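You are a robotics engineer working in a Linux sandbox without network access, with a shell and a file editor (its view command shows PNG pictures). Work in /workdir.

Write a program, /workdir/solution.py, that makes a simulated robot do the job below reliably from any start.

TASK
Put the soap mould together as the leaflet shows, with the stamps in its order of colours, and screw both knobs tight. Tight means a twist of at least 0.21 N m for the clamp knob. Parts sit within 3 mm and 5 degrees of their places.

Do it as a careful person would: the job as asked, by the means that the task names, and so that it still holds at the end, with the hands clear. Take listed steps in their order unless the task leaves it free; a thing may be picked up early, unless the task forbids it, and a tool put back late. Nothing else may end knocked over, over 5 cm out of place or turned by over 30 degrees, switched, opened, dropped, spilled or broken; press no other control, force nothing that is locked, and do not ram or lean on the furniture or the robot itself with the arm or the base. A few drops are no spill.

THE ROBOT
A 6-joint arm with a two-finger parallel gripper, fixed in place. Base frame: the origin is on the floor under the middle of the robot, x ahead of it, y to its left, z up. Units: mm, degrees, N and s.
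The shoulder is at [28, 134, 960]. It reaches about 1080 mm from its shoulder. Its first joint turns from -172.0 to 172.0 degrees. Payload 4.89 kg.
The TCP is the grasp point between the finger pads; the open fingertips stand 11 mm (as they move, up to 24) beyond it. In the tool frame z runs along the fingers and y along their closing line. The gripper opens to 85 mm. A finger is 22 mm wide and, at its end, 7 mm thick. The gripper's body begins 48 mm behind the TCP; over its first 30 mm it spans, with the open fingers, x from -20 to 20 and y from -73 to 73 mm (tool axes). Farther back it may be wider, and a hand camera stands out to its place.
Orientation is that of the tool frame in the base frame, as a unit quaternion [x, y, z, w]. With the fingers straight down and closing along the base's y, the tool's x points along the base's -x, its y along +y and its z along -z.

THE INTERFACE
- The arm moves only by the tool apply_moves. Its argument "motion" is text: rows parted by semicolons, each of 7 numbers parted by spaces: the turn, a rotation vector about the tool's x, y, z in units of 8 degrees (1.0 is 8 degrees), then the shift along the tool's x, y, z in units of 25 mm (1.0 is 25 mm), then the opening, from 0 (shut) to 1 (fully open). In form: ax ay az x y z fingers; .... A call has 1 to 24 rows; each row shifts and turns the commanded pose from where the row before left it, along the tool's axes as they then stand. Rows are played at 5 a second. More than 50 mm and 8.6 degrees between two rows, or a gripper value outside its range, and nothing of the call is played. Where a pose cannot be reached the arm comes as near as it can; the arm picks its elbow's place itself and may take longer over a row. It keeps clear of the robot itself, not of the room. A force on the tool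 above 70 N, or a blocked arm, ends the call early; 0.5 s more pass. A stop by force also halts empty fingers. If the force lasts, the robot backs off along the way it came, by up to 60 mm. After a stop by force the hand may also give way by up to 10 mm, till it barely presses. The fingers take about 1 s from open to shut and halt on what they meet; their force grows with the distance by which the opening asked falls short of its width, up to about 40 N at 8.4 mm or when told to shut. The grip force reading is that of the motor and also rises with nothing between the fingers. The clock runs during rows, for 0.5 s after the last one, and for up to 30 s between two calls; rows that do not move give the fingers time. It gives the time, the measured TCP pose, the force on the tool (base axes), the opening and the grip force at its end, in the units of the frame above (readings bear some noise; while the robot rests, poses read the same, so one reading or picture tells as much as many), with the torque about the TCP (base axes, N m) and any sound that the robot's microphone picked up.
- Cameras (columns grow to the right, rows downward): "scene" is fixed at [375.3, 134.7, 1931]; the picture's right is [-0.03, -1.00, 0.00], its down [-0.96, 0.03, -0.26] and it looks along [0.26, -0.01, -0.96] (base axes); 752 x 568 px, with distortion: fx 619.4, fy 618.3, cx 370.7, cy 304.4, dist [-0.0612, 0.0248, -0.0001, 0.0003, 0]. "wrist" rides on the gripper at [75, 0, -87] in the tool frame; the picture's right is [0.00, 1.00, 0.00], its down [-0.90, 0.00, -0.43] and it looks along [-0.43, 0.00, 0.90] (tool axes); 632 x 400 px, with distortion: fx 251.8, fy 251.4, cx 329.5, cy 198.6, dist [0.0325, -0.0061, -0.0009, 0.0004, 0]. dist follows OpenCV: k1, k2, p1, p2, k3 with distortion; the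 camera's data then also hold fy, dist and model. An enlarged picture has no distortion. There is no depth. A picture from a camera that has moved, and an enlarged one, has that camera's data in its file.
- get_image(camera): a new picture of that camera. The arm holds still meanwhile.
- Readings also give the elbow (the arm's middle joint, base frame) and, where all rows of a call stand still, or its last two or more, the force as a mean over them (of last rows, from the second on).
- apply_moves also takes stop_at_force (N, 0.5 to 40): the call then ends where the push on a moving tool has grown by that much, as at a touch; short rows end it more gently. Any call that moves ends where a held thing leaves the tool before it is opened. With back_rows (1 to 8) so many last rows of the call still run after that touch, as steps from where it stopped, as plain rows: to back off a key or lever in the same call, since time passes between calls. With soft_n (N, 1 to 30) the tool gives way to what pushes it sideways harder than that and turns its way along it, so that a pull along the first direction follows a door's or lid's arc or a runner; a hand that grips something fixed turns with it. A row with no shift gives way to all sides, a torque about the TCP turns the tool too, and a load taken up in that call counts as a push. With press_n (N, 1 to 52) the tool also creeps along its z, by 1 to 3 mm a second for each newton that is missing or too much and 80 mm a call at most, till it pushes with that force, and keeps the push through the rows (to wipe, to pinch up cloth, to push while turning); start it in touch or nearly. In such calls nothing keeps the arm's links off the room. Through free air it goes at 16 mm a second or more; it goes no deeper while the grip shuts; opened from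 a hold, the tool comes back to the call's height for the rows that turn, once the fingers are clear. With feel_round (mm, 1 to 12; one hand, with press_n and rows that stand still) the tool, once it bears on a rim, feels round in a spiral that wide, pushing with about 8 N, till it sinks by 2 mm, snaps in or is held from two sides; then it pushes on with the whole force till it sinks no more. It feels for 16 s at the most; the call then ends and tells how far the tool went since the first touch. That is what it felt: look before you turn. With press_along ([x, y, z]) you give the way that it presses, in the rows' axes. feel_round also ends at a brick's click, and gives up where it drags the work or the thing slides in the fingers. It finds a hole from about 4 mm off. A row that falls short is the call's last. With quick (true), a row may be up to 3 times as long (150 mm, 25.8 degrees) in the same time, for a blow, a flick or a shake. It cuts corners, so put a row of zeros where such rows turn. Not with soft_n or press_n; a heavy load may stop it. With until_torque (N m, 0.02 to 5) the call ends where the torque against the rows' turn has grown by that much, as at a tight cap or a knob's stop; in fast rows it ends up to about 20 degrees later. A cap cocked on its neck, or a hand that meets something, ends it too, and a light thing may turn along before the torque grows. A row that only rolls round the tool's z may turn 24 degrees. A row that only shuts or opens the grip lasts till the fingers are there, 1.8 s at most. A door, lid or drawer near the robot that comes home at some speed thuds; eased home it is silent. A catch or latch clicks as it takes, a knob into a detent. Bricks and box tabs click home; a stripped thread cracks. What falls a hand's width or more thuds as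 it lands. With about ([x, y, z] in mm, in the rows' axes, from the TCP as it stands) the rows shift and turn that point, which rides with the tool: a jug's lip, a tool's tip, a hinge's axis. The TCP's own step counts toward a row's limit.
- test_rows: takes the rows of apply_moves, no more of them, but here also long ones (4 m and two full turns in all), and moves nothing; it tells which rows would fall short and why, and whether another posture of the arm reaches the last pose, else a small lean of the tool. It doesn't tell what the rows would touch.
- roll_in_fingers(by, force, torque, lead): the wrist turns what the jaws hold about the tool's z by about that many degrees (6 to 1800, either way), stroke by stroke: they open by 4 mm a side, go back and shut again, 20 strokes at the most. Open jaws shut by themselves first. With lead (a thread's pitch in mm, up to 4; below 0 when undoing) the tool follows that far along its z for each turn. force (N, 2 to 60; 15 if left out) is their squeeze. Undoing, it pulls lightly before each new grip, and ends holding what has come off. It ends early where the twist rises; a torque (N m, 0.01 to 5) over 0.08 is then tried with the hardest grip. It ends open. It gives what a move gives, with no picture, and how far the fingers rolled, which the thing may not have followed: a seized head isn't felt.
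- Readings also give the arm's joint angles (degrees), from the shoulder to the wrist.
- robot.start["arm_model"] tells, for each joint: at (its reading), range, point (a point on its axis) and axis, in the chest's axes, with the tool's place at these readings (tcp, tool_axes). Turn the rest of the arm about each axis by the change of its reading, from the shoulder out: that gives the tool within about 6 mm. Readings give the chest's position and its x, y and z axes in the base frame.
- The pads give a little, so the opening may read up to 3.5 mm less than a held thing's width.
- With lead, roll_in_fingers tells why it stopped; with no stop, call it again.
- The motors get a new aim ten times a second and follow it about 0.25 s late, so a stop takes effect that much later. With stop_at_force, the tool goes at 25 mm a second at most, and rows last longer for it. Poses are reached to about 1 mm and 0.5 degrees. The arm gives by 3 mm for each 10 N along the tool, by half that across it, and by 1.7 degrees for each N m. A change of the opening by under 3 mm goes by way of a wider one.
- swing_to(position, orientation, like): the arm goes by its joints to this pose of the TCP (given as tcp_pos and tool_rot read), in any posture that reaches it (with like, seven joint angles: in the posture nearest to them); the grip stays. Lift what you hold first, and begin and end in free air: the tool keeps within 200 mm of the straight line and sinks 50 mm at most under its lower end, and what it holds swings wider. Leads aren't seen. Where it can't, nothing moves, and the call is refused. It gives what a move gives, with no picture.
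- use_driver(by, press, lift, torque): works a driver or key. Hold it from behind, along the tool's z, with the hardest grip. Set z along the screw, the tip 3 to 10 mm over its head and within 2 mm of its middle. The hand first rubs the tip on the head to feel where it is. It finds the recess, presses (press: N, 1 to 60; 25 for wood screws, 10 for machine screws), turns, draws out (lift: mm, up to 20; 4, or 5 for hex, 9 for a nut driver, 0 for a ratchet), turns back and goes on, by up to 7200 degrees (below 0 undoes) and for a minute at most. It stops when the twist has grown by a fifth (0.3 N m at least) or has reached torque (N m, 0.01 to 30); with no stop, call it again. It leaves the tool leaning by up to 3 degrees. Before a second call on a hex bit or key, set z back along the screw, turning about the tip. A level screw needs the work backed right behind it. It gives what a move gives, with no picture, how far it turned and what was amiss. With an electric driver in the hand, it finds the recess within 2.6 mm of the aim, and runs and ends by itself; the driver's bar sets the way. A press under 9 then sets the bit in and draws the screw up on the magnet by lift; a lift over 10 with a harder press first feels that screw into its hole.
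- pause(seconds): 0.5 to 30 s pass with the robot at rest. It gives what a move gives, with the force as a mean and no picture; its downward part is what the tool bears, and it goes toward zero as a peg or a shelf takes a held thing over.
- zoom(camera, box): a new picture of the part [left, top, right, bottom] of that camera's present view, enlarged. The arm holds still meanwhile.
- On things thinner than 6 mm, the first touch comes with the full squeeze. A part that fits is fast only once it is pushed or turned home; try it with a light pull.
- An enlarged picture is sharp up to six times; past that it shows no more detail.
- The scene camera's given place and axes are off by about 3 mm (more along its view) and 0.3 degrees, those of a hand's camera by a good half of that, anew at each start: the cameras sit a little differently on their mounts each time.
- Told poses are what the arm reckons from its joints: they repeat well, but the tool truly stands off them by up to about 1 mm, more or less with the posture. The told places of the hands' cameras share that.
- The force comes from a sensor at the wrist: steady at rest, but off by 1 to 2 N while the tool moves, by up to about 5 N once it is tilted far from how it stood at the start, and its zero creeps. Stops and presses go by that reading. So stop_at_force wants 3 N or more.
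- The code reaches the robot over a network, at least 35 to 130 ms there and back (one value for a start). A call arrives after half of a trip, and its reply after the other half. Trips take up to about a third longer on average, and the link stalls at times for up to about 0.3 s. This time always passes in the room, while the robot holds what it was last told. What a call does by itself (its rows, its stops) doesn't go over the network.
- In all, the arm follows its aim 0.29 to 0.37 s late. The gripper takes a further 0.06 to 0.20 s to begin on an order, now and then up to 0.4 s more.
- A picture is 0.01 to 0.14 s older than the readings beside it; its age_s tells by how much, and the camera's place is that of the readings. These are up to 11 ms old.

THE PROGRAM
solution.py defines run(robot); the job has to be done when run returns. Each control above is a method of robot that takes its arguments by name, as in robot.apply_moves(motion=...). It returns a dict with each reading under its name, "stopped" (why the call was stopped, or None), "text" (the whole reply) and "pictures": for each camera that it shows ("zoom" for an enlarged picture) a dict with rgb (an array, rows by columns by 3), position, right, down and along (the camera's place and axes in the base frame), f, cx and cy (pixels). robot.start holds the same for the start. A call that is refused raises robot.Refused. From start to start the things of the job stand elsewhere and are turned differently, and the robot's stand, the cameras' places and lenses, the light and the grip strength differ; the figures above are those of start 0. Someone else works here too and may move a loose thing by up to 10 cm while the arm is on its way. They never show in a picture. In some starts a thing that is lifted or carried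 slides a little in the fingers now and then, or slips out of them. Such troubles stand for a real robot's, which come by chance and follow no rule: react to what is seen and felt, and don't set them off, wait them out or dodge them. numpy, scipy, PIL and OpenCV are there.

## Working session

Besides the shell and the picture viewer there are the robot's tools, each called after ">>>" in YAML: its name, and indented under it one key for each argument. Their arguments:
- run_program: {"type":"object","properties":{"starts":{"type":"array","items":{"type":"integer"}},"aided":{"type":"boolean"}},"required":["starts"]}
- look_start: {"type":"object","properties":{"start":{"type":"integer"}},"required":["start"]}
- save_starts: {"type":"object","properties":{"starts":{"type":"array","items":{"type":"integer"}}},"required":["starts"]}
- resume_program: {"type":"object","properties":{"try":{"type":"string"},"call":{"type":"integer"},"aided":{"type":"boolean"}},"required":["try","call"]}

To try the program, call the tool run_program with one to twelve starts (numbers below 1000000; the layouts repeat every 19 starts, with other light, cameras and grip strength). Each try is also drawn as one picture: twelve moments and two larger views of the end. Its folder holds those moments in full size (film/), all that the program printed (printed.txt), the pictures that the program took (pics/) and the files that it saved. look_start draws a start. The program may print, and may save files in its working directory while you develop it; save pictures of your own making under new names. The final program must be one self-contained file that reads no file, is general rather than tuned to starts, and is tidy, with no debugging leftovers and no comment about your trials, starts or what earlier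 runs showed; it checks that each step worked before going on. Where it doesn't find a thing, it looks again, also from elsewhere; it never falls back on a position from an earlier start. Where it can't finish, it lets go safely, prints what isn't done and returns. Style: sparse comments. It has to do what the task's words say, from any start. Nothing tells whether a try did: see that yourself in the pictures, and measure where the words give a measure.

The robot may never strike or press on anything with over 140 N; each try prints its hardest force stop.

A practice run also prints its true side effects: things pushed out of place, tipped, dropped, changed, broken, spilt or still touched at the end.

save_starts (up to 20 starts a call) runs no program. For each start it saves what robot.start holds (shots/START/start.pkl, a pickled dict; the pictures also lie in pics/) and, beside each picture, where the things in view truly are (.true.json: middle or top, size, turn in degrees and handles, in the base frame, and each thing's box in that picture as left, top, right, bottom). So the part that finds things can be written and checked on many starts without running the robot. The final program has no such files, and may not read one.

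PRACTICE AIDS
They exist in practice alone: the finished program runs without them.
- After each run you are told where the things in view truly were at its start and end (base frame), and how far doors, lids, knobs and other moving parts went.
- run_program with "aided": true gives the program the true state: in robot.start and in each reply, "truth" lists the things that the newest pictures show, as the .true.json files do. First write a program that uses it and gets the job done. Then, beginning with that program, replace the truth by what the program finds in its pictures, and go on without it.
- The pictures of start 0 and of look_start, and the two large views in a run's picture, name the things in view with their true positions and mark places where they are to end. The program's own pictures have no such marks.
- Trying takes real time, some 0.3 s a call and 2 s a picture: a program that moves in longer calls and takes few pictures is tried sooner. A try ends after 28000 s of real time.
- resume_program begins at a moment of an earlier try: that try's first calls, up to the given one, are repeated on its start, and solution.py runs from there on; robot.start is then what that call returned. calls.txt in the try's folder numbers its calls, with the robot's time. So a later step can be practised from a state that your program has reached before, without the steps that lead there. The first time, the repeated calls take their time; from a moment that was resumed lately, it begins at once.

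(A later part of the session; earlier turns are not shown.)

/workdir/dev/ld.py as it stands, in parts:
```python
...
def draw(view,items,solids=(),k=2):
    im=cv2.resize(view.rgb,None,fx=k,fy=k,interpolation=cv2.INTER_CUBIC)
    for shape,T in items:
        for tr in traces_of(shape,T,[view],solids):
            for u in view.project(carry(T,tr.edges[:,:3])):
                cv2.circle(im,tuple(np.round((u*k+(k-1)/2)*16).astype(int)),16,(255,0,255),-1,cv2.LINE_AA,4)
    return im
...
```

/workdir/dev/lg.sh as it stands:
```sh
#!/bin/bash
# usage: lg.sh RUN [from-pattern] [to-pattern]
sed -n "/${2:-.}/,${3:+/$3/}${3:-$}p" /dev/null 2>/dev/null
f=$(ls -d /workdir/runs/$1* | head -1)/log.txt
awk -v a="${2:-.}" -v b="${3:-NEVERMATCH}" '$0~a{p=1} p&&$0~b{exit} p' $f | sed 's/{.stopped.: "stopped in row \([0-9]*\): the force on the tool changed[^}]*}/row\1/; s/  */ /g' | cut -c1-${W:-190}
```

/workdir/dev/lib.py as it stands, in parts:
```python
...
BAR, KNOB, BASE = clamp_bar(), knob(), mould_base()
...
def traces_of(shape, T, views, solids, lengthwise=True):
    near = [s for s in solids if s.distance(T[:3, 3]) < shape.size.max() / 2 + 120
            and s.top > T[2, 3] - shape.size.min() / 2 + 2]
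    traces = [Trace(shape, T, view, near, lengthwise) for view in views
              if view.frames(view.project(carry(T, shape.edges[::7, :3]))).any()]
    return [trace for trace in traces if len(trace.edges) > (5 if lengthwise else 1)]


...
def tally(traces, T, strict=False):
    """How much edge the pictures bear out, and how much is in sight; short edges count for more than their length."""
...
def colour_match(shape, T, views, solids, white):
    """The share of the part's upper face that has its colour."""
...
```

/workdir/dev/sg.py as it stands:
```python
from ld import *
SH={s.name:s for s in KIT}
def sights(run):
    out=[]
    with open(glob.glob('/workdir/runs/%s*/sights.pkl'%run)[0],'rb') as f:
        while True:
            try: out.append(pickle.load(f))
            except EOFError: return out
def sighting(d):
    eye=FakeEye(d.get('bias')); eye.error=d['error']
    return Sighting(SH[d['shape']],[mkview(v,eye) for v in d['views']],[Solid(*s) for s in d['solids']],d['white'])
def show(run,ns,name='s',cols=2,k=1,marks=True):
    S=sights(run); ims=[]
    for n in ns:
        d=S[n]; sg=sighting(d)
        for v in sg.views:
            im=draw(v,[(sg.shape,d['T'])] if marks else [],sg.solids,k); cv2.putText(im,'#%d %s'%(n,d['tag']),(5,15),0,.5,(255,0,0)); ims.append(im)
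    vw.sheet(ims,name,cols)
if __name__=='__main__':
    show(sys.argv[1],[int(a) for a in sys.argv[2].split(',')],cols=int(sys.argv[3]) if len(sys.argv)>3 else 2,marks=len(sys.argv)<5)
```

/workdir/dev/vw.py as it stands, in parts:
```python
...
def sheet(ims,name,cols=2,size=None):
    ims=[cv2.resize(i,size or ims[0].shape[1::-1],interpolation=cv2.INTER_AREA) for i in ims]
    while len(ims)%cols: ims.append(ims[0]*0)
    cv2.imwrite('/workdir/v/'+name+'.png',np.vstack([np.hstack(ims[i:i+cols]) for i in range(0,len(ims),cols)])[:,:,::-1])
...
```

>>> run_program:
  starts: [221,222,223,225,226,227]

```text
start 221: the program ran to its end; ended at 1222 s after 918 calls; force stops 0; side effects: none; picture: runs/036_start221/film.png
truly, at the start (base frame, mm): mould side middle [517.0, 175.0, 771.0], turned -90.0 degrees; mould end middle [605.0, 390.0, 769.0], turned 0.0 degrees; clamp bar middle [665.0, -175.0, 759.0], turned -90.0 degrees; mould side middle [465.0, 175.0, 771.0], turned -90.0 degrees; mould end middle [605.0, 434.0, 769.0], turned 0.0 degrees; clamp bar middle [669.0, -253.0, 759.0], turned -94.0 degrees; long divider middle [605.0, 477.0, 769.0], turned 0.0 degrees; short divider middle [605.0, 516.0, 769.0], turned 0.0 degrees; short divider middle [605.0, 555.0, 769.0], turned 0.0 degrees; short divider middle [605.0, 594.0, 769.0], turned 0.0 degrees; flower stamp middle [665.0, -113.0, 755.0], turned 77.0 degrees; star stamp middle [439.0, -329.0, 746.0], turned -148.0 degrees; ring stamp middle [584.0, -328.0, 746.0], turned -40.0 degrees; pearl stamp middle [790.0, -77.0, 753.0], turned -119.0 degrees; ring stamp middle [422.0, 162.0, 754.0], turned -169.0 degrees; pearl stamp middle [653.0, -36.0, 755.0], turned 167.0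 degrees
truly, at the end (base frame, mm): mould side middle [517.0, 175.0, 771.0], turned -90.0 degrees; mould end middle [605.0, 390.0, 769.0], turned 0.0 degrees; clamp bar middle [705.0, -375.0, 750.0], turned -45.0 degrees; mould side middle [465.0, 175.0, 771.0], turned -90.0 degrees; mould end middle [605.0, 434.0, 769.0], turned 0.0 degrees; clamp bar middle [556.0, 735.0, 750.0], turned 135.0 degrees; long divider middle [605.0, 477.0, 769.0], turned 0.0 degrees; short divider middle [605.0, 516.0, 769.0], turned 0.0 degrees; short divider middle [605.0, 555.0, 769.0], turned 0.0 degrees; short divider middle [605.0, 594.0, 769.0], turned 0.0 degrees; flower stamp middle [665.0, -113.0, 755.0], turned 77.0 degrees; star stamp middle [439.0, -329.0, 746.0], turned -148.0 degrees; ring stamp middle [584.0, -328.0, 746.0], turned -40.0 degrees; ring stamp middle [421.0, 163.0, 754.0], turned -169.0 degrees; pearl stamp middle [653.0, -36.0, 755.0], turned 167.0 degrees; flower stamp middle [464.0, -195.0, 755.0], turned -146.0 degrees
solution.py:2024: UserWarning: Gimbal lock detected. Setting third angle to zero since it is not possible to uniquely determine all angles.
  self.fill(self.left[0])
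a knob is not where it was; trying again
no knob is to be seen; trying again
a knob is not where it was; trying again
there is no clear place to look from; trying again
there is no clear place to look from; trying again
there is no clear place to look from; trying again
there is no clear place to look from; trying again
there is no clear place to look from; trying again
a knob is not where it was; trying again
no clamp bar is to be seen; trying again
no clamp bar is to be seen; trying again
no clamp bar is to be seen; trying again
no clamp bar is to be seen; trying again
no clamp bar is to be seen; trying again
a clamp bar is not where it was; trying again
The mould is together and both knobs are tight.

start 222: the program ran to its end; ended at 1527 s after 1217 calls; force stops 0; side effects: none; picture: runs/036_start222/film.png
truly, at the start (base frame, mm): mould side middle [517.0, 175.0, 771.0], turned -90.0 degrees; mould end middle [497.0, 567.0, 769.0], turned -97.0 degrees; clamp bar middle [665.0, -175.0, 759.0], turned -90.0 degrees; mould side middle [465.0, 175.0, 771.0], turned -90.0 degrees; mould end middle [605.0, 434.0, 769.0], turned 0.0 degrees; clamp bar middle [666.0, -319.0, 755.0], turned -129.0 degrees; long divider middle [605.0, 477.0, 769.0], turned 0.0 degrees; short divider middle [605.0, 516.0, 769.0], turned 0.0 degrees; short divider middle [605.0, 555.0, 769.0], turned 0.0 degrees; short divider middle [605.0, 594.0, 769.0], turned 0.0 degrees; flower stamp middle [446.0, -256.0, 755.0], turned 50.0 degrees; star stamp middle [474.0, -78.0, 755.0], turned 141.0 degrees; ring stamp middle [617.0, -118.0, 755.0], turned -15.0 degrees; pearl stamp middle [568.0, -25.0, 755.0], turned 83.0 degrees; ring stamp middle [720.0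, -122.0, 755.0], turned -24.0 degrees; pearl stamp middle [418.0, -47.0, 753.0], turned 179.0 degrees
truly, at the end (base frame, mm): mould side middle [517.0, 175.0, 771.0], turned -90.0 degrees; mould end middle [497.0, 567.0, 769.0], turned -97.0 degrees; clamp bar middle [525.0, -166.0, 759.0], turned 0.0 degrees; mould side middle [465.0, 175.0, 771.0], turned -90.0 degrees; mould end middle [605.0, 434.0, 769.0], turned 0.0 degrees; clamp bar middle [675.0, -375.0, 750.0], turned -90.0 degrees; long divider middle [605.0, 477.0, 769.0], turned 0.0 degrees; short divider middle [605.0, 516.0, 769.0], turned 0.0 degrees; short divider middle [605.0, 555.0, 769.0], turned 0.0 degrees; short divider middle [605.0, 594.0, 769.0], turned 0.0 degrees; flower stamp middle [446.0, -256.0, 755.0], turned 50.0 degrees; star stamp middle [855.0, -135.0, 746.0], turned 60.0 degrees; ring stamp middle [617.0, -118.0, 755.0], turned -15.0 degrees; pearl stamp middle [568.0, -25.0, 755.0], turned 83.0 degrees; ring stamp middle [720.0, -122.0, 755.0], turned -24.0 degrees; pearl stamp middle [418.0, -47.0, 753.0], turned 179.0 degrees
solution.py:2024: UserWarning: Gimbal lock detected. Setting third angle to zero since it is not possible to uniquely determine all angles.
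  self.fill(self.left[0])
the yellow stamp has left the fingers; trying again
a knob is not where it was; trying again
a knob is not where it was; trying again
a knob is not where it was; trying again
a knob is not where it was; trying again
a knob is not where it was; trying again
a knob is not where it was; trying again
a knob is not where it was; trying again
a knob is not where it was; trying again
no knob is to be seen; trying again
a knob is not where it was; trying again
a knob is not where it was; trying again
a knob is not where it was; trying again
a knob is not where it was; trying again
a knob is not where it was; trying again
a knob is not where it was; trying again
The mould is together and both knobs are tight.

start 223: the program ran to its end; ended at 1143 s after 880 calls; force stops 0; side effects: none; picture: runs/036_start223/film.png
truly, at the start (base frame, mm): mould side middle [559.0, 85.0, 762.0], turned -88.0 degrees; mould end middle [664.0, 290.0, 769.0], turned 95.0 degrees; clamp bar middle [940.0, -86.0, 755.0], turned -93.0 degrees; mould side middle [615.0, 225.0, 771.0], turned -90.0 degrees; mould end middle [714.0, 772.0, 760.0], turned -87.0 degrees; clamp bar middle [815.0, -191.0, 759.0], turned -90.0 degrees; long divider middle [755.0, 527.0, 769.0], turned 0.0 degrees; short divider middle [755.0, 566.0, 769.0], turned 0.0 degrees; short divider middle [755.0, 605.0, 769.0], turned 0.0 degrees; short divider middle [755.0, 644.0, 769.0], turned 0.0 degrees; flower stamp middle [925.0, 22.0, 755.0], turned -4.0 degrees; star stamp middle [761.0, -325.0, 746.0], turned 12.0 degrees; ring stamp middle [659.0, -276.0, 746.0], turned 147.0 degrees; pearl stamp middle [828.0, 5.0, 755.0], turned 82.0 degrees; ring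 stamp middle [665.0, 154.0, 755.0], turned 168.0 degrees; pearl stamp middle [629.0, 28.0, 755.0], turned 41.0 degrees
truly, at the end (base frame, mm): mould side middle [559.0, 85.0, 762.0], turned -88.0 degrees; mould end middle [664.0, 290.0, 769.0], turned 95.0 degrees; clamp bar middle [825.0, -266.0, 750.0], turned -90.0 degrees; mould side middle [615.0, 225.0, 771.0], turned -90.0 degrees; mould end middle [714.0, 772.0, 760.0], turned -87.0 degrees; clamp bar middle [885.0, -116.0, 759.0], turned 0.0 degrees; long divider middle [755.0, 527.0, 769.0], turned 0.0 degrees; short divider middle [755.0, 566.0, 769.0], turned 0.0 degrees; short divider middle [755.0, 605.0, 769.0], turned 0.0 degrees; short divider middle [755.0, 644.0, 769.0], turned 0.0 degrees; flower stamp middle [614.0, -354.0, 746.0], turned 42.0 degrees; star stamp middle [761.0, -325.0, 746.0], turned 12.0 degrees; ring stamp middle [659.0, -276.0, 746.0], turned 147.0 degrees; pearl stamp middle [828.0, 5.0, 755.0], turned 82.0 degrees; ring stamp middle [665.0, 154.0, 755.0], turned 168.0 degrees; pearl stamp middle [629.0, 28.0, 755.0], turned 41.0 degrees
solution.py:2024: UserWarning: Gimbal lock detected. Setting third angle to zero since it is not possible to uniquely determine all angles.
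  self.fill(self.left[0])
a knob is not where it was; trying again
no knob is to be seen; trying again
a knob is not where it was; trying again
no knob is to be seen; trying again
no knob is to be seen; trying again
no knob is to be seen; trying again
no knob is to be seen; trying again
no knob is to be seen; trying again
a knob is not where it was; trying again
The mould is together and both knobs are tight.

start 225: the program ran to its end; ended at 908 s after 677 calls; force stops 0; side effects: none; picture: runs/036_start225/film.png
truly, at the start (base frame, mm): mould side middle [517.0, 275.0, 771.0], turned -90.0 degrees; mould end middle [733.0, 803.0, 760.0], turned -1.0 degrees; clamp bar middle [665.0, -75.0, 759.0], turned -90.0 degrees; mould side middle [452.0, 79.0, 771.0], turned -90.0 degrees; mould end middle [605.0, 534.0, 769.0], turned 0.0 degrees; clamp bar middle [636.0, -168.0, 755.0], turned -71.0 degrees; long divider middle [605.0, 577.0, 769.0], turned 0.0 degrees; short divider middle [605.0, 616.0, 769.0], turned 0.0 degrees; short divider middle [605.0, 655.0, 769.0], turned 0.0 degrees; short divider middle [605.0, 694.0, 769.0], turned 0.0 degrees; flower stamp middle [640.0, -9.0, 755.0], turned -90.0 degrees; star stamp middle [408.0, 23.0, 746.0], turned 80.0 degrees; ring stamp middle [565.0, -9.0, 755.0], turned -90.0 degrees; pearl stamp middle [495.0, -5.0, 755.0], turned -7.0 degrees; ring stamp middle [640.0, 57.0, 755.0], turned -90.0 degrees; pearl stamp middle [468.0, 281.0, 755.0], turned -85.0 degrees
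truly, at the end (base frame, mm): mould side middle [517.0, 275.0, 771.0], turned -90.0 degrees; mould end middle [733.0, 803.0, 760.0], turned -1.0 degrees; clamp bar middle [736.0, -274.0, 750.0], turned -45.0 degrees; mould side middle [452.0, 79.0, 771.0], turned -90.0 degrees; mould end middle [605.0, 534.0, 769.0], turned 0.0 degrees; clamp bar middle [675.0, -125.0, 759.0], turned -90.0 degrees; long divider middle [605.0, 577.0, 769.0], turned 0.0 degrees; short divider middle [605.0, 616.0, 769.0], turned 0.0 degrees; short divider middle [605.0, 655.0, 769.0], turned 0.0 degrees; short divider middle [605.0, 694.0, 769.0], turned 0.0 degrees; flower stamp middle [465.0, 505.0, 755.0], turned -82.0 degrees; star stamp middle [408.0, 23.0, 746.0], turned 80.0 degrees; ring stamp middle [565.0, -9.0, 755.0], turned -90.0 degrees; pearl stamp middle [495.0, -5.0, 755.0], turned -7.0 degrees; ring stamp middle [640.0, 57.0, 755.0], turned -90.0 degrees; pearl stamp middle [468.0, 281.0, 755.0], turned -85.0 degrees
solution.py:2024: UserWarning: Gimbal lock detected. Setting third angle to zero since it is not possible to uniquely determine all angles.
  self.fill(self.left[0])
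the move ended early: stopped in row 24: the held thing left the tool; the commanded pose is now the measured one; trying again
there is no clear way for the hand; trying again
there is no clear way for the hand; trying again
there is no clear way for the hand; trying again
there is no clear way for the hand; trying again
there is no clear way for the hand; trying again
there is no clear way for the hand; trying again
there is no clear way for the hand; trying again
there is no clear way for the hand; trying again
The mould is together and both knobs are tight.

start 226: the program ran to its end; ended at 1414 s after 961 calls; force stops 0; side effects: none; picture: runs/036_start226/film.png
truly, at the start (base frame, mm): mould side middle [667.0, 225.0, 771.0], turned -90.0 degrees; mould end middle [755.0, 440.0, 769.0], turned 0.0 degrees; clamp bar middle [815.0, -125.0, 759.0], turned -90.0 degrees; mould side middle [615.0, 225.0, 771.0], turned -90.0 degrees; mould end middle [740.0, 412.0, 769.0], turned 179.0 degrees; clamp bar middle [907.0, -224.0, 751.0], turned -60.0 degrees; long divider middle [755.0, 527.0, 769.0], turned 0.0 degrees; short divider middle [755.0, 566.0, 769.0], turned 0.0 degrees; short divider middle [755.0, 605.0, 769.0], turned 0.0 degrees; short divider middle [755.0, 644.0, 769.0], turned 0.0 degrees; flower stamp middle [760.0, -217.0, 755.0], turned -73.0 degrees; star stamp middle [789.0, -9.0, 755.0], turned -21.0 degrees; ring stamp middle [713.0, -330.0, 746.0], turned -144.0 degrees; pearl stamp middle [737.0, -64.0, 755.0], turned 12.0 degrees; ring stamp middle [919.0, -13.0, 755.0], turned -70.0 degrees; pearl stamp middle [569.0, -107.0, 753.0], turned 139.0 degrees
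truly, at the end (base frame, mm): mould side middle [667.0, 225.0, 771.0], turned -90.0 degrees; mould end middle [755.0, 440.0, 769.0], turned 0.0 degrees; clamp bar middle [825.0, -146.0, 759.0], turned -90.0 degrees; mould side middle [615.0, 225.0, 771.0], turned -90.0 degrees; mould end middle [740.0, 412.0, 769.0], turned 179.0 degrees; clamp bar middle [1005.0, -85.0, 833.0], turned 135.0 degrees; long divider middle [755.0, 527.0, 769.0], turned 0.0 degrees; short divider middle [755.0, 566.0, 769.0], turned 0.0 degrees; short divider middle [755.0, 605.0, 769.0], turned 0.0 degrees; short divider middle [755.0, 644.0, 769.0], turned 0.0 degrees; flower stamp middle [760.0, -217.0, 755.0], turned -73.0 degrees; star stamp middle [645.0, -145.0, 755.0], turned -1.0 degrees; ring stamp middle [713.0, -330.0, 746.0], turned -144.0 degrees; pearl stamp middle [737.0, -64.0, 755.0], turned 12.0 degrees; ring stamp middle [919.0, -13.0, 755.0], turned -70.0 degrees; pearl stamp middle [569.0, -107.0, 753.0], turned 139.0 degrees
solution.py:2024: UserWarning: Gimbal lock detected. Setting third angle to zero since it is not possible to uniquely determine all angles.
  self.fill(self.left[0])
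a knob is not where it was; trying again
no clamp bar is to be seen; trying again
no clamp bar is to be seen; trying again
no clamp bar is to be seen; trying again
no clamp bar is to be seen; trying again
no clamp bar is to be seen; trying again
no clamp bar is to be seen; trying again
no clamp bar is to be seen; trying again
no clamp bar is to be seen; trying again
The mould is together and both knobs are tight.

start 227: the program ran to its end; ended at 1434 s after 1078 calls; force stops 0; side effects: none; picture: runs/036_start227/film.png
truly, at the start (base frame, mm): mould side middle [617.0, 175.0, 771.0], turned -90.0 degrees; mould end middle [705.0, 390.0, 769.0], turned 0.0 degrees; clamp bar middle [902.0, -134.0, 755.0], turned 106.0 degrees; mould side middle [565.0, 175.0, 771.0], turned -90.0 degrees; mould end middle [705.0, 434.0, 769.0], turned 0.0 degrees; clamp bar middle [695.0, -313.0, 755.0], turned 25.0 degrees; long divider middle [705.0, 477.0, 769.0], turned 0.0 degrees; short divider middle [705.0, 516.0, 769.0], turned 0.0 degrees; short divider middle [705.0, 555.0, 769.0], turned 0.0 degrees; short divider middle [705.0, 594.0, 769.0], turned 0.0 degrees; flower stamp middle [764.0, -52.0, 755.0], turned -8.0 degrees; star stamp middle [548.0, -279.0, 754.0], turned -159.0 degrees; ring stamp middle [693.0, -174.0, 755.0], turned 71.0 degrees; pearl stamp middle [821.0, -261.0, 755.0], turned -77.0 degrees; ring stamp middle [829.0, -31.0, 755.0], turned -133.0 degrees; pearl stamp middle [689.0, -105.0, 755.0], turned 105.0 degrees
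truly, at the end (base frame, mm): mould side middle [617.0, 175.0, 771.0], turned -90.0 degrees; mould end middle [705.0, 390.0, 769.0], turned 0.0 degrees; clamp bar middle [925.0, -165.0, 750.0], turned -180.0 degrees; mould side middle [565.0, 175.0, 771.0], turned -90.0 degrees; mould end middle [705.0, 434.0, 769.0], turned 0.0 degrees; clamp bar middle [685.0, -315.0, 833.0], turned 135.0 degrees; long divider middle [705.0, 477.0, 769.0], turned 0.0 degrees; short divider middle [705.0, 516.0, 769.0], turned 0.0 degrees; short divider middle [705.0, 555.0, 769.0], turned 0.0 degrees; short divider middle [705.0, 594.0, 769.0], turned 0.0 degrees; flower stamp middle [595.0, -405.0, 746.0], turned 129.0 degrees; star stamp middle [548.0, -280.0, 754.0], turned -159.0 degrees; ring stamp middle [693.0, -174.0, 755.0], turned 71.0 degrees; pearl stamp middle [821.0, -261.0, 755.0], turned -77.0 degrees; ring stamp middle [829.0, -31.0, 755.0], turned -133.0 degrees; pearl stamp middle [689.0, -105.0, 755.0], turned 105.0 degrees
solution.py:2024: UserWarning: Gimbal lock detected. Setting third angle to zero since it is not possible to uniquely determine all angles.
  self.fill(self.left[0])
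no knob is to be seen; trying again
no knob is to be seen; trying again
no knob is to be seen; trying again
no knob is to be seen; trying again
no knob is to be seen; trying again
a knob is not where it was; trying again
a knob is not where it was; trying again
no knob is to be seen; trying again
no clamp bar is to be seen; trying again
no clamp bar is to be seen; trying again
no clamp bar is to be seen; trying again
no clamp bar is to be seen; trying again
no clamp bar is to be seen; trying again
no clamp bar is to be seen; trying again
no clamp bar is to be seen; trying again
no clamp bar is to be seen; trying again
The mould is together and both knobs are tight.
```

```bash
cd /workdir; for s in 221 222 223 225 226 227; do echo "== $s"; grep -E 'FLIP|RECOV|FAILED|PLACE' runs/036_start$s/log.txt | sed 's/  */ /g' | cut -d' ' -f2,4- | cut -c1-70 | tr '\n' ';' | sed 's/FLIP \([a-z ]*\)\([0-9]*\)\.[0-9]* \[[^]]*\]/F\2/g'; echo; done; W=140 dev/lg.sh 036_start221 'FLIP knob' | grep -v 'hold#\|shut\|row[0-9]' | head -70
```

```text
== 221
61 F7;79 PLACE 14 pink stamp;127 RECOVERED pink stamp up 1.0;144 F7;438 FLIPFAIL a knob is not where it was;440 PLACE 17 knob;476 RECOVERED knob up 1.0;495 F6;520 F6;529 FLIPFAIL the fingers did not close on the clamp bar;532 PLACE 18 clamp bar;578 RECOVERED clamp bar up 1.0;596 F5;621 FLIP clamp bar inf None;621 PLACE 19 clamp bar;916 FAILED clamp bar the clamp bar could not be fitted;
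== 222
61 F7;83 PLACE 14 pink stamp;134 RECOVERED pink stamp up 1.0;151 F6;176 FLIP yellow stamp inf None;176 PLACE 15 yellow stamp;228 RECOVERED yellow stamp up 1.0;260 RECOVERED yellow stamp up 1.0;277 F7;296 PLACE 16 knob;578 RECOVERED knob up 1.0;591 FAILED knob the knob could not be fitted;641 FLIPFAIL a knob is not where it was;642 PLACE 17 knob;673 RECOVERED knob up 1.0;940 FAILED knob the knob could not be fitted;947 F6;969 F6;981 FLIPFAIL the fingers did not close on the clamp bar;984 PLACE 18 clamp bar;1198.6 clamp bar up 1.0;1224.0 clamp bar 6.30853006342871 [ 70. -400. 74.7 45. -90. 0. ];1267.5 clamp bar 6.978130908851162 [130. 500. -17.2 180. 0. 180. ];1308.3 19 clamp bar;1505.1 clamp bar up 1.0;
== 223
61 F7;81 PLACE 14 pink stamp;135 RECOVERED pink stamp up 1.0;153 F6;288 FLIPFAIL a knob is not where it was;290 PLACE 16 knob;323 RECOVERED knob up 1.0;340 F7;362 F7;378 PLACE 17 knob;679 FAILED knob the knob could not be fitted;686 F6;710 F7;719 FLIPFAIL the fingers did not close on the clamp bar;722 PLACE 18 clamp bar;768 RECOVERED clamp bar up 1.0;790 F6;802 FLIPFAIL the move ended early: stopped in row 8: the held thing le;804 PLACE 19 clamp bar;868 RECOVERED clamp bar up 1.0;
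== 225
91 F6;109 PLACE 14 pink stamp;188 RECOVERED pink stamp up 1.0;205 F7;328 PLACE 16 knob;378 RECOVERED knob up 1.0;390 FLIPFAIL there is no clear way for the hand;391 PLACE 17 knob;410 FAILED knob the knob could not be fitted;417 F5;445 F6;457 FLIPFAIL the fingers did not close on the clamp bar;460 PLACE 18 clamp bar;503 RECOVERED clamp bar up 1.0;524 F5;550 F6;573 PLACE 19 clamp bar;663 RECOVERED clamp bar up 1.0;
== 226
61 F6;82 PLACE 14 pink stamp;132 RECOVERED pink stamp up 1.0;146 F6;168 F6;301 PLACE 16 knob;355 RECOVERED knob up 1.0;372 F7;391 F7;410 PLACE 17 knob;540 RECOVERED knob up 1.0;557 F6;582 F7;591 FLIPFAIL the fingers did not close on the clamp bar;594 PLACE 18 clamp bar;637 RECOVERED clamp bar up 1.0;655 F12;681 FLIP clamp bar inf None;681 PLACE 19 clamp bar;959 FAILED clamp bar the clamp bar could not be fitted;
== 227
61 F6;82 PLACE 14 pink stamp;132 RECOVERED pink stamp up 1.0;149 F6;266 PLACE 16 knob;320 RECOVERED knob up 1.0;334 F7;359 F9;377 PLACE 17 knob;663 FAILED knob the knob could not be fitted;669 F6;695 F6;707 FLIPFAIL the fingers did not close on the clamp bar;710 PLACE 18 clamp bar;754 RECOVERED clamp bar up 1.0;771 F6;798 FLIP clamp bar inf None;798 PLACE 19 clamp bar;1406.7 clamp bar the clamp bar could not be fitted;
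 435 527.7 FLIP knob 8.295497229593643 [ 70. -280. -2. 0. -90. 0.]
 438 537.0 pick#67 [-0.1 -0.1 0. -0. 0. -0. ] 0.07
 438 537.0 TROUBLE a knob is not where it was
 438 537.0 FLIPFAIL a knob is not where it was
 440 540.3 PLACE 17 knob
 444 548.0 inspect#68 knob [-163.3 -516. -18. 0. -0. 30.3] [-11. -5.9 -0.4] 0.02
 444 548.0 TROUBLE a knob is not where it was
 460 556.6 stock#69 knob [-189.1 -571.3 -17.7 -0. 0. -17.2] 0.96
 460 556.6 stock#70 knob [-189.2 -571.3 -17.7 0. 0. 27.6] 0.96
 460 556.6 stock#71 knob [-189.2 -571.3 -17.7 -0. 0.1 -17.2] 0.96
 460 556.6 stock#72 knob [ -21.8 -227. -9.5 2.6 4.9 28.1] 0.35
 464 567.1 inspect#73 knob [-189.1 -570.9 -17.5 0.1 -0. -17. ] [-0.1 0.4 0.2] 0.93
 464 567.1 plan final c0.0 play 14 tool [-189.1 -571. 0.1 179.9 -0.1 118. ] -> [ 0.1 -139. 78.6 -180. -0.1 -180. ]
 466 570.6 pick#74 [ 0. -0.4 0.1 -0. 0. 0. ] 0.91
 476 584.7 RECOVERED knob up 1.0
 489 606.0 inspect#77 knob [-140.3 -580.4 -17.9 0.1 0. -0.3] [ 0.4 -0.2 -1. ] 0.92
 495 611.0 inspect#78 clamp bar [ 0.2 -350. -7. 0.1 0.1 0. ] [0.2 0.2 0.2] 0.98
 495 611.0 FLIP clamp bar 6.005353698961645 [ 70. -340. 74.7 0. -90. 0. ]
 498 617.7 pick#79 [ 0.3 -0. -0.2 -0. -0.1 -0. ] 0.94
 520 649.9 inspect#82 clamp bar [ 69.9 -340.5 75.4 33.1 -89.9 -32.8] [-0. 0.1 -0.5] 0.95
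 520 649.9 FLIP clamp bar 6.308701717022464 [-110. -310. 0. -90. 0. 135.]
 524 657.9 pick#83 [-0.1 -0.4 0. 0. -0.1 -0.2] 0.87
 529 665.4 TROUBLE the fingers did not close on the clamp bar
 529 665.4 FLIPFAIL the fingers did not close on the clamp bar
 532 670.0 PLACE 18 clamp bar
 537 679.8 inspect#84 clamp bar [ 73.6 -340. 75.3 24.3 -89.9 -24.3] [-0.1 0.9 -3.7] 0.95
 537 679.8 plan stage c8.2 play 14 tool [ 48.2 -340. 82.1 179.9 52.9 180. ] -> [ 44.8 -545.2 8.1 -180. -37. -135. ]
 540 684.7 pick#85 [-0.1 -0.1 -0.4 -0. 0.1 0. ] 0.87
 564 718.9 inspect#88 clamp bar [ 40.5 -550.1 -16.5 0.1 -0. 45.2] [-0. -0.2 0.3] 0.97
 564 718.9 plan final c1.9 play 14 tool [ 53.2 -537.3 7. 179.9 0. -134.8] -> [ 18.1 139. 65.6 -180. -0.1 -180. ]
 567 723.6 pick#89 [ 0.2 0.1 0. -0. 0. -0.1] 0.94
 578 737.5 RECOVERED clamp bar up 1.0
 590 753.6 inspect#92 clamp bar [ 40.5 -550.3 -16.6 0.1 0.1 45.2] [ 0. -0.4 -0.3] 0.96
 596 758.9 inspect#93 clamp bar [ 4.3 -427.8 -7.9 0.1 0.1 175.9] [-0.3 -0.3 -0.7] 0.97
 596 758.9 FLIP clamp bar 5.978944428283682 [ 10. -400. 74.7 -135. 90. 0. ]
 599 765.0 pick#94 [-0.1 0.4 0.2 0. -0.3 0. ] 0.94
 621 800.2 inspect#97 clamp bar [ 9.8 -399.8 75.6 66.5 90. -158.5] [-0.2 -0.4 0.4] 0.95
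 621 800.2 FLIP clamp bar inf None
 621 800.2 PLACE 19 clamp bar
 636 808.4 stock#98 clamp bar [ 30.3 -533.4 18.7 34.7 0. 45.2] 0.47
 636 808.4 stock#99 clamp bar [ 37.8 -545.3 1.7 180. -0.6 44.8] 0.62
 636 808.4 stock#100 clamp bar [ 28.8 -525.6 -8.7 90.1 0.2 45.2] 0.52
 636 808.4 stock#101 clamp bar [ 22.2 -520.5 16.8 89.3 0.3 45.2] 0.32
 666 830.9 stock#102 clamp bar [ 39.1 -534.5 47.7 0.8 -1.3 44.9] 0.13
 666 830.9 stock#103 clamp bar [ 41.1 -543.1 15.9 -0.6 -2.7 45.7] 0.45
 666 830.9 stock#104 clamp bar [ 29.2 -531.1 27.6 -151. 0.3 42.6] 0.17
 666 830.9 stock#105 clamp bar [ 44. -544.7 30.7 -87.8 0.2 -134.8] 0.06
 666 830.9 TROUBLE no clamp bar is to be seen
 697 875.9 stock#106 clamp bar [ 25. -527.3 27.9 -90.8 1.4 44.2] 0.32
 697 875.9 stock#107 clamp bar [ 32.6 -529.1 52.3 3.1 1.8 44.8] 0.24
 697 875.9 stock#108 clamp bar [ 38.2 -541.1 17.4 -1.8 -1.3 45.6] 0.43
 697 875.9 stock#109 clamp bar [ 24.3 -518. 57.6 -89.8 0.9 -135.5] 0.11
 697 875.9 TROUBLE no clamp bar is to be seen
 728 922.5 stock#110 clamp bar [ 32.7 -537.5 50.4 -4.3 -1. -134.9] 0.08
 728 922.5 stock#111 clamp bar [ 38.2 -545.3 15.4 -1.6 -2.6 45.8] 0.44
 728 922.5 stock#112 clamp bar [ 43.1 -539.3 32.8 87.1 0.8 45. ] 0.13
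 728 922.5 stock#113 clamp bar [ 46.4 -537.8 11.3 -0.7 0.5 45.2] 0.46
 728 922.5 TROUBLE no clamp bar is to be seen
 737 958.0 mould [664.9 175.2 766.2] -0.0
 767 975.6 stock#114 clamp bar [ 28.3 -542. 52. 178.5 0.4 45.1] 0.09
 767 975.6 stock#115 clamp bar [ 37. -545.2 15.5 1.9 2. -134.2] 0.48
 767 975.6 stock#116 clamp bar [ 52.2 -521.6 53.7 88. 0.9 -135.3] -0.03
 767 975.6 stock#117 clamp bar [ 27.1 -539.7 27. 27.1 0.1 45.2] 0.31
 767 975.6 TROUBLE no clamp bar is to be seen
 798 1020.6 stock#118 clamp bar [ 29.6 -542.4 51.5 2.2 -0.3 -134.8] 0.10
 798 1020.6 stock#119 clamp bar [ 35.8 -545.6 18. 1.4 2.3 -134.3] 0.36
 798 1020.6 stock#120 clamp bar [ 30.2 -537.4 27.6 26. 0.3 45.2] 0.33
 798 1020.6 stock#121 clamp bar [ 23.1 -561.5 32.9 -92.7 -0.3 45.1] 0.13
 798 1020.6 TROUBLE no clamp bar is to be seen
 829 1063.7 stock#122 clamp bar [ 28.4 -530.3 9.7 136.1 1.7 -133.8] 0.53
```

```bash
cd /workdir; W=135 dev/lg.sh 036_start222 'FLIP knob' 'FLIP clamp' | grep -v 'shut\|row[0-9]' | awk '!/stock#/ || $NF>0.6' | head -64
```

```text
 277 386.8 FLIP knob 7.900858851310137 [ 40. -220. -2. 45. -90. 0.]
 279 394.6 pick#43 [-0.1 -0.1 0.1 -0.1 0. -0. ] 0.95
 286 403.5 hold#44 [ 0.3 -0. 0.2 0.2 -0.3 -0.2] 0.95 w 29.6 
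 289 412.1 hold#45 [ 0. -0. -0. 0.1 -0. -0.1] 0.91 w 29.6 
 296 424.3 PLACE 16 knob
 311 431.2 stock#46 knob [ 38. -221.3 -2.1 -49.1 89.5 -3.8] 0.91
 311 431.2 stock#47 knob [ 38. -221.3 -2.1 -43. 89.6 2.2] 0.91
 311 431.2 stock#48 knob [ 38. -221.3 -2.1 -46.9 89.5 -1.7] 0.91
 315 445.2 inspect#50 knob [ 38.2 -221.4 -3. 16. 89.7 61.3] [ 0.9 -0.3 0.1] 0.84
 315 445.2 plan stage c10.0 play 14 tool [ 50.1 -209.4 9.3 -179.9 36.7 45.4] -> [ 48.6 -228.6 8. 180. -53. 135. ]
 318 453.3 pick#51 [-0.2 -0.1 -0.3 0. 0. -0.1] 0.84
 326 463.7 hold#52 [ 0.1 -0.1 -0.5 0.1 -0.7 -0.1] 0.68 w 29.6 
 329 472.0 hold#53 [ 0.2 0. -0. 0.1 -2.3 -0.1] 0.65 w 29.6 SLID
 340 490.6 inspect#54 knob [ 40.5 -220.8 -10.2 -0.1 0.1 -45.1] [-0.1 -0.4 0.2] 0.63
 340 490.6 TROUBLE a knob is not where it was
 390 535.4 inspect#63 knob [-149.5 -521.9 -2.6 -7. 5.8 11.1] [ -4.9 -6.6 -17.7] 0.53
 390 535.4 TROUBLE a knob is not where it was
 410 553.7 inspect#68 knob [ 28.8 -233.4 -1.9 22.7 89.9 162.7] [ 7.5 13.7 -15.8] 0.37
 410 553.7 TROUBLE a knob is not where it was
 419 561.3 mould [665. 174.7 766.5] 0.02
 464 592.1 stock#73 knob [-148.3 -515.3 14.5 2.3 0.6 35.1] 0.65
 464 592.1 stock#76 knob [-280.1 -47.2 -85. -0.4 -1.7 -0.1] 0.79
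 468 607.0 inspect#77 knob [-149.7 -521.1 -0.6 -4.8 3.6 -2.1] [ -4.3 -4.6 -15. ] 0.49
 468 607.0 TROUBLE a knob is not where it was
 488 626.2 inspect#82 knob [ 34.8 -227.5 -6.4 2.2 -7.2 12.1] [7.1 9.9 2.5] 0.49
 488 626.2 TROUBLE a knob is not where it was
 538 673.8 inspect#91 knob [-143.9 -517. -20.1 27. 79.2 -52.3] [ 8.3 -20.9 -63.1] 0.47
 538 673.8 TROUBLE a knob is not where it was
 547 682.2 mould [665. 174.7 766.5] 0.02
 566 699.2 inspect#96 knob [ 40.8 -220.6 -11. 1.4 0.8 0.2] [10.6 12. -2. ] 0.67
 566 699.2 plan final c1.3 play 14 tool [ 41.1 -221.1 9.5 178.6 -0.8 -179.8] -> [ 0.1 139. 81.5 -180. -0. -180. ]
 568 702.4 pick#97 [-0.1 -0.1 0. -0. -0. 0. ] 0.71
 578 716.2 hold#98 [ 0. -0.1 -0.4 0. -0.3 -0. ] 0.77 w 29.6 
 578 716.2 RECOVERED knob up 1.0
 580 719.1 hold#99 [ 0.1 0. -0.2 0.2 0.3 -0.1] 0.76 w 29.6 
 591 736.1 inspect#100 knob [ 39.4 -221.8 -9.4 -1. 5.7 35.4] [-0.4 -0.6 0.6] 0.59
 591 736.1 TROUBLE a knob is not where it was
 591 736.1 TROUBLE the knob could not be fitted
 591 736.1 FAILED knob the knob could not be fitted
 607 745.3 stock#104 knob [-199.3 -125.7 -1.7 69.2 74.2 -110.2] 0.65
 637 768.5 stock#107 knob [-109.4 387.4 -2.6 93. 56. -144. ] 0.65
 641 783.6 inspect#109 knob [-160.1 -512.1 -10.9 -42.3 89.9 -141.6] [ -9.4 -8.9 -56. ] 0.39
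 641 783.6 TROUBLE a knob is not where it was
 641 783.6 FLIPFAIL a knob is not where it was
 642 785.8 PLACE 17 knob
 661 800.4 inspect#114 knob [ 40. -220.7 -9.2 0.1 0.1 0.5] [10.3 11.1 -0.2] 0.67
 661 800.4 plan final c0.0 play 14 tool [ 40.1 -220.8 8.4 179.9 -0.1 -179.5] -> [ 0.1 -139. 78.6 -180. -0. -180. ]
 663 803.7 pick#115 [-1.2 -0.1 -0. 0. -0.1 0. ] 0.76
 673 817.1 hold#116 [ 0. -0. 0.3 -0. 0.9 0.1] 0.73 w 29.6 
 673 817.1 RECOVERED knob up 1.0
 675 819.7 hold#117 [-0.1 -0. 0.2 -0.1 0.1 0.1] 0.78 w 29.6 
 683 831.9 inspect#118 knob [ 41.6 -220.8 -10.6 -0.2 1.5 35.1] [ 0.6 -0.6 -1. ] 0.59
 683 831.9 TROUBLE a knob is not where it was
 729 864.8 stock#126 knob [-114.9 386.8 -2.6 106.1 65.3 -136.1] 0.63
 729 864.8 TROUBLE no knob is to be seen
 760 893.8 stock#127 knob [-151.4 -515.6 14.4 2.7 -0.4 12.2] 0.62
 764 908.5 inspect#131 knob [-149.8 -521.7 -2. -7.3 6. 10.6] [ 0.1 -7.1 -16. ] 0.52
 764 908.5 TROUBLE a knob is not where it was
 773 918.1 mould [665. 174.7 766.5] 0.02
 792 935.8 inspect#136 knob [ 30.2 -238. -2.6 88.9 89.9 -151.1] [-1.9 -0.8 6.4] 0.33
 792 935.8 TROUBLE a knob is not where it was
 838 967.0 stock#142 knob [-152.1 -517.5 0.2 0. -0. 22.8] 0.71
 842 984.0 inspect#145 knob [-154.3 -510.9 -10.4 -112. 89.8 -112.8] [ 5.7 -19.4 -47.8] 0.36
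 842 984.0 TROUBLE a knob is not where it was
```

```bash
cd /workdir; W=135 dev/lg.sh 036_start225 'RECOVERED knob' 'FLIP clamp' | head -30;  W=135 dev/lg.sh 036_start221 'FLIP yellow' 'FLIP knob' | grep -v 'hold#\|shut\|row[0-9]' | awk '!/stock#/ || $NF>0.6' | head -60
```

```text
 378 506.9 RECOVERED knob up 1.0
 380 512.0 hold#61 [ 0. 0. -0.1 -0. -0. -0. ] 0.93 w 29.6 
 382 514.6 apply_moves row7 F [0.0, -0.3, 1.1] w 29.6 43.6 z 767.3
 388 523.8 inspect#62 knob [-199.2 -549.9 -18.1 0.1 0. -0.1] [ 0.8 0.2 -1. ] 0.94
 390 527.3 TROUBLE there is no clear way for the hand
 390 527.3 FLIPFAIL there is no clear way for the hand
 391 528.5 PLACE 17 knob
 393 529.6 TROUBLE there is no clear way for the hand
 396 532.0 TROUBLE there is no clear way for the hand
 399 534.4 TROUBLE there is no clear way for the hand
 400 535.7 TROUBLE there is no clear way for the hand
 403 538.0 TROUBLE there is no clear way for the hand
 406 540.4 TROUBLE there is no clear way for the hand
 407 541.7 TROUBLE there is no clear way for the hand
 410 544.0 TROUBLE there is no clear way for the hand
 410 544.0 TROUBLE the knob could not be fitted
 410 544.0 FAILED knob the knob could not be fitted
 417 550.4 inspect#63 clamp bar [ 0.5 -349.9 -6.8 -0.1 0.1 -0. ] [ 0.5 -0. 0.5] 0.98
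 144 202.3 FLIP yellow stamp 7.160793939389556 [ 190. -370. -10. -45. -90. 0.]
 146 210.0 pick#18 [-0.3 0.4 -0. -0. 0. 0. ] 0.88
 170 249.3 inspect#21 yellow stamp [ 189.7 -369.5 -9.7 -179.6 -88.9 135.6] [-0.4 -0.2 0.3] 0.91
 170 249.3 FLIP yellow stamp inf None
 170 249.3 PLACE 15 yellow stamp
 185 257.7 stock#22 yellow stamp [ 190. -369.6 -10.1 -180. 89.9 -43.8] 0.95
 185 257.7 stock#23 yellow stamp [ 190. -369.6 -10.1 -180. 89.9 -43.8] 0.95
 185 257.7 stock#24 yellow stamp [ 190. -369.6 -10.1 -180. 89.9 -43.7] 0.95
 185 257.7 stock#25 yellow stamp [ 186.4 -373.4 -10. -179.9 89.9 -44.6] 0.62
 189 271.2 inspect#26 yellow stamp [ 190. -369.5 -10. 179.9 89.8 -44. ] [-0. -0.1 0.1] 0.91
 189 271.2 plan stage c8.3 play 14 tool [ 175. -355.1 -1.3 180. 45.2 136.1] -> [ 183.8 -363.8 -0.2 180. -45. -45. ]
 191 277.2 pick#27 [-0.4 0.1 -0.4 0. 0. -0. ] 0.80
 210 310.7 inspect#30 yellow stamp [ 191. -370.7 -20.7 -0. 0.1 134.9] [-0.9 -0.4 0. ] 0.94
 210 310.7 plan final c0.0 play 14 tool [ 191. -370.7 -0.8 -180. 0.1 149.9] -> [ 37. 30. 25.8 -180. -0.1 -180. ]
 212 313.2 pick#31 [-0.2 -0. 0. -0. 0.1 0. ] 0.90
 219 322.4 RECOVERED yellow stamp up 1.0
 229 336.2 inspect#34 yellow stamp [ 189.7 -370.5 -20.9 -0.1 -0.1 -0.1] [-0.1 -0. -0.1] 0.94
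 233 341.9 inspect#35 knob [-208.5 -207. -8.5 0.2 -0.6 -9.6] [ 0.6 -0.1 0.1] 0.66
 233 341.9 TROUBLE a knob is not where it was
 233 341.9 FLIPFAIL a knob is not where it was
 234 344.5 PLACE 16 knob
 279 370.3 stock#42 knob [-158.6 -501.5 0. -0. -0.1 20.5] 0.67
 279 370.3 stock#43 knob [-208.8 -207.3 -8. -0.9 0.3 30.7] 0.89
 283 384.8 inspect#44 knob [-208.8 -206.9 -8.2 0.1 -0.1 35.5] [ 0.2 0.3 -0.2] 0.63
 283 384.8 TROUBLE a knob is not where it was
 329 415.3 stock#52 knob [-156.1 -506. -17.7 1.2 1. 23.8] 0.75
 329 415.3 TROUBLE no knob is to be seen
 360 443.3 stock#53 knob [-159.1 -498.5 12.8 2.2 2.5 -1.9] 0.62
 360 443.3 stock#54 knob [-157.8 -501.6 0.3 -0. -0. 19. ] 0.72
 364 458.7 inspect#57 knob [-157. -502.6 -0.1 -0.1 -0. 23.7] [ 2.8 -4.5 -12.7] 0.48
 364 458.7 TROUBLE a knob is not where it was
 373 467.8 mould [664.9 175.2 766.2] -0.0
 418 499.2 stock#62 knob [-155.5 -502.7 0.2 -0. -0.1 -8.3] 0.81
 418 499.2 stock#63 knob [-155.5 -502.7 0.2 -0. -0.1 -8.4] 0.80
 418 499.2 stock#64 knob [-285.9 -55.3 -77.5 110.4 67.6 107. ] 0.63
 418 499.2 TROUBLE there is no clear place to look from
 419 510.3 TROUBLE there is no clear place to look from
 420 511.5 TROUBLE there is no clear place to look from
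 429 518.6 mould [664.9 175.2 766.2] -0.0
 429 518.6 TROUBLE there is no clear place to look from
 430 520.6 TROUBLE there is no clear place to look from
 430 520.6 TROUBLE the knob could not be fitted
 430 520.6 FAILED knob the knob could not be fitted
 435 527.7 inspect#66 knob [-156.4 -505.6 -17.6 0.1 -0. 28. ] [0.6 0.1 0.2] 0.94
```

```bash
cd /workdir; ./py - <<'E'
from sg import *
ims=[]
for run,ns in (('036_start221',(35,44)),('036_start222',(50,54,96,100))):
    S=sights(run)
    for n in ns:
        d=S[n]; sg=sighting(d); T=d['T']
        for v in sg.views:
            tr=traces_of(KNOB,T,[v],sg.solids); f,t=tally(tr,T)
            im=draw(v,[(KNOB,T)],sg.solids,1); cv2.putText(im,'#%d e%.2f c%.2f'%(n,f/t,colour_match(KNOB,T,[v],sg.solids,sg.white)),(5,15),0,.5,(255,0,0)); ims.append(im)
vw.sheet(ims,'s',4)
E
```

```text
(no output)
```

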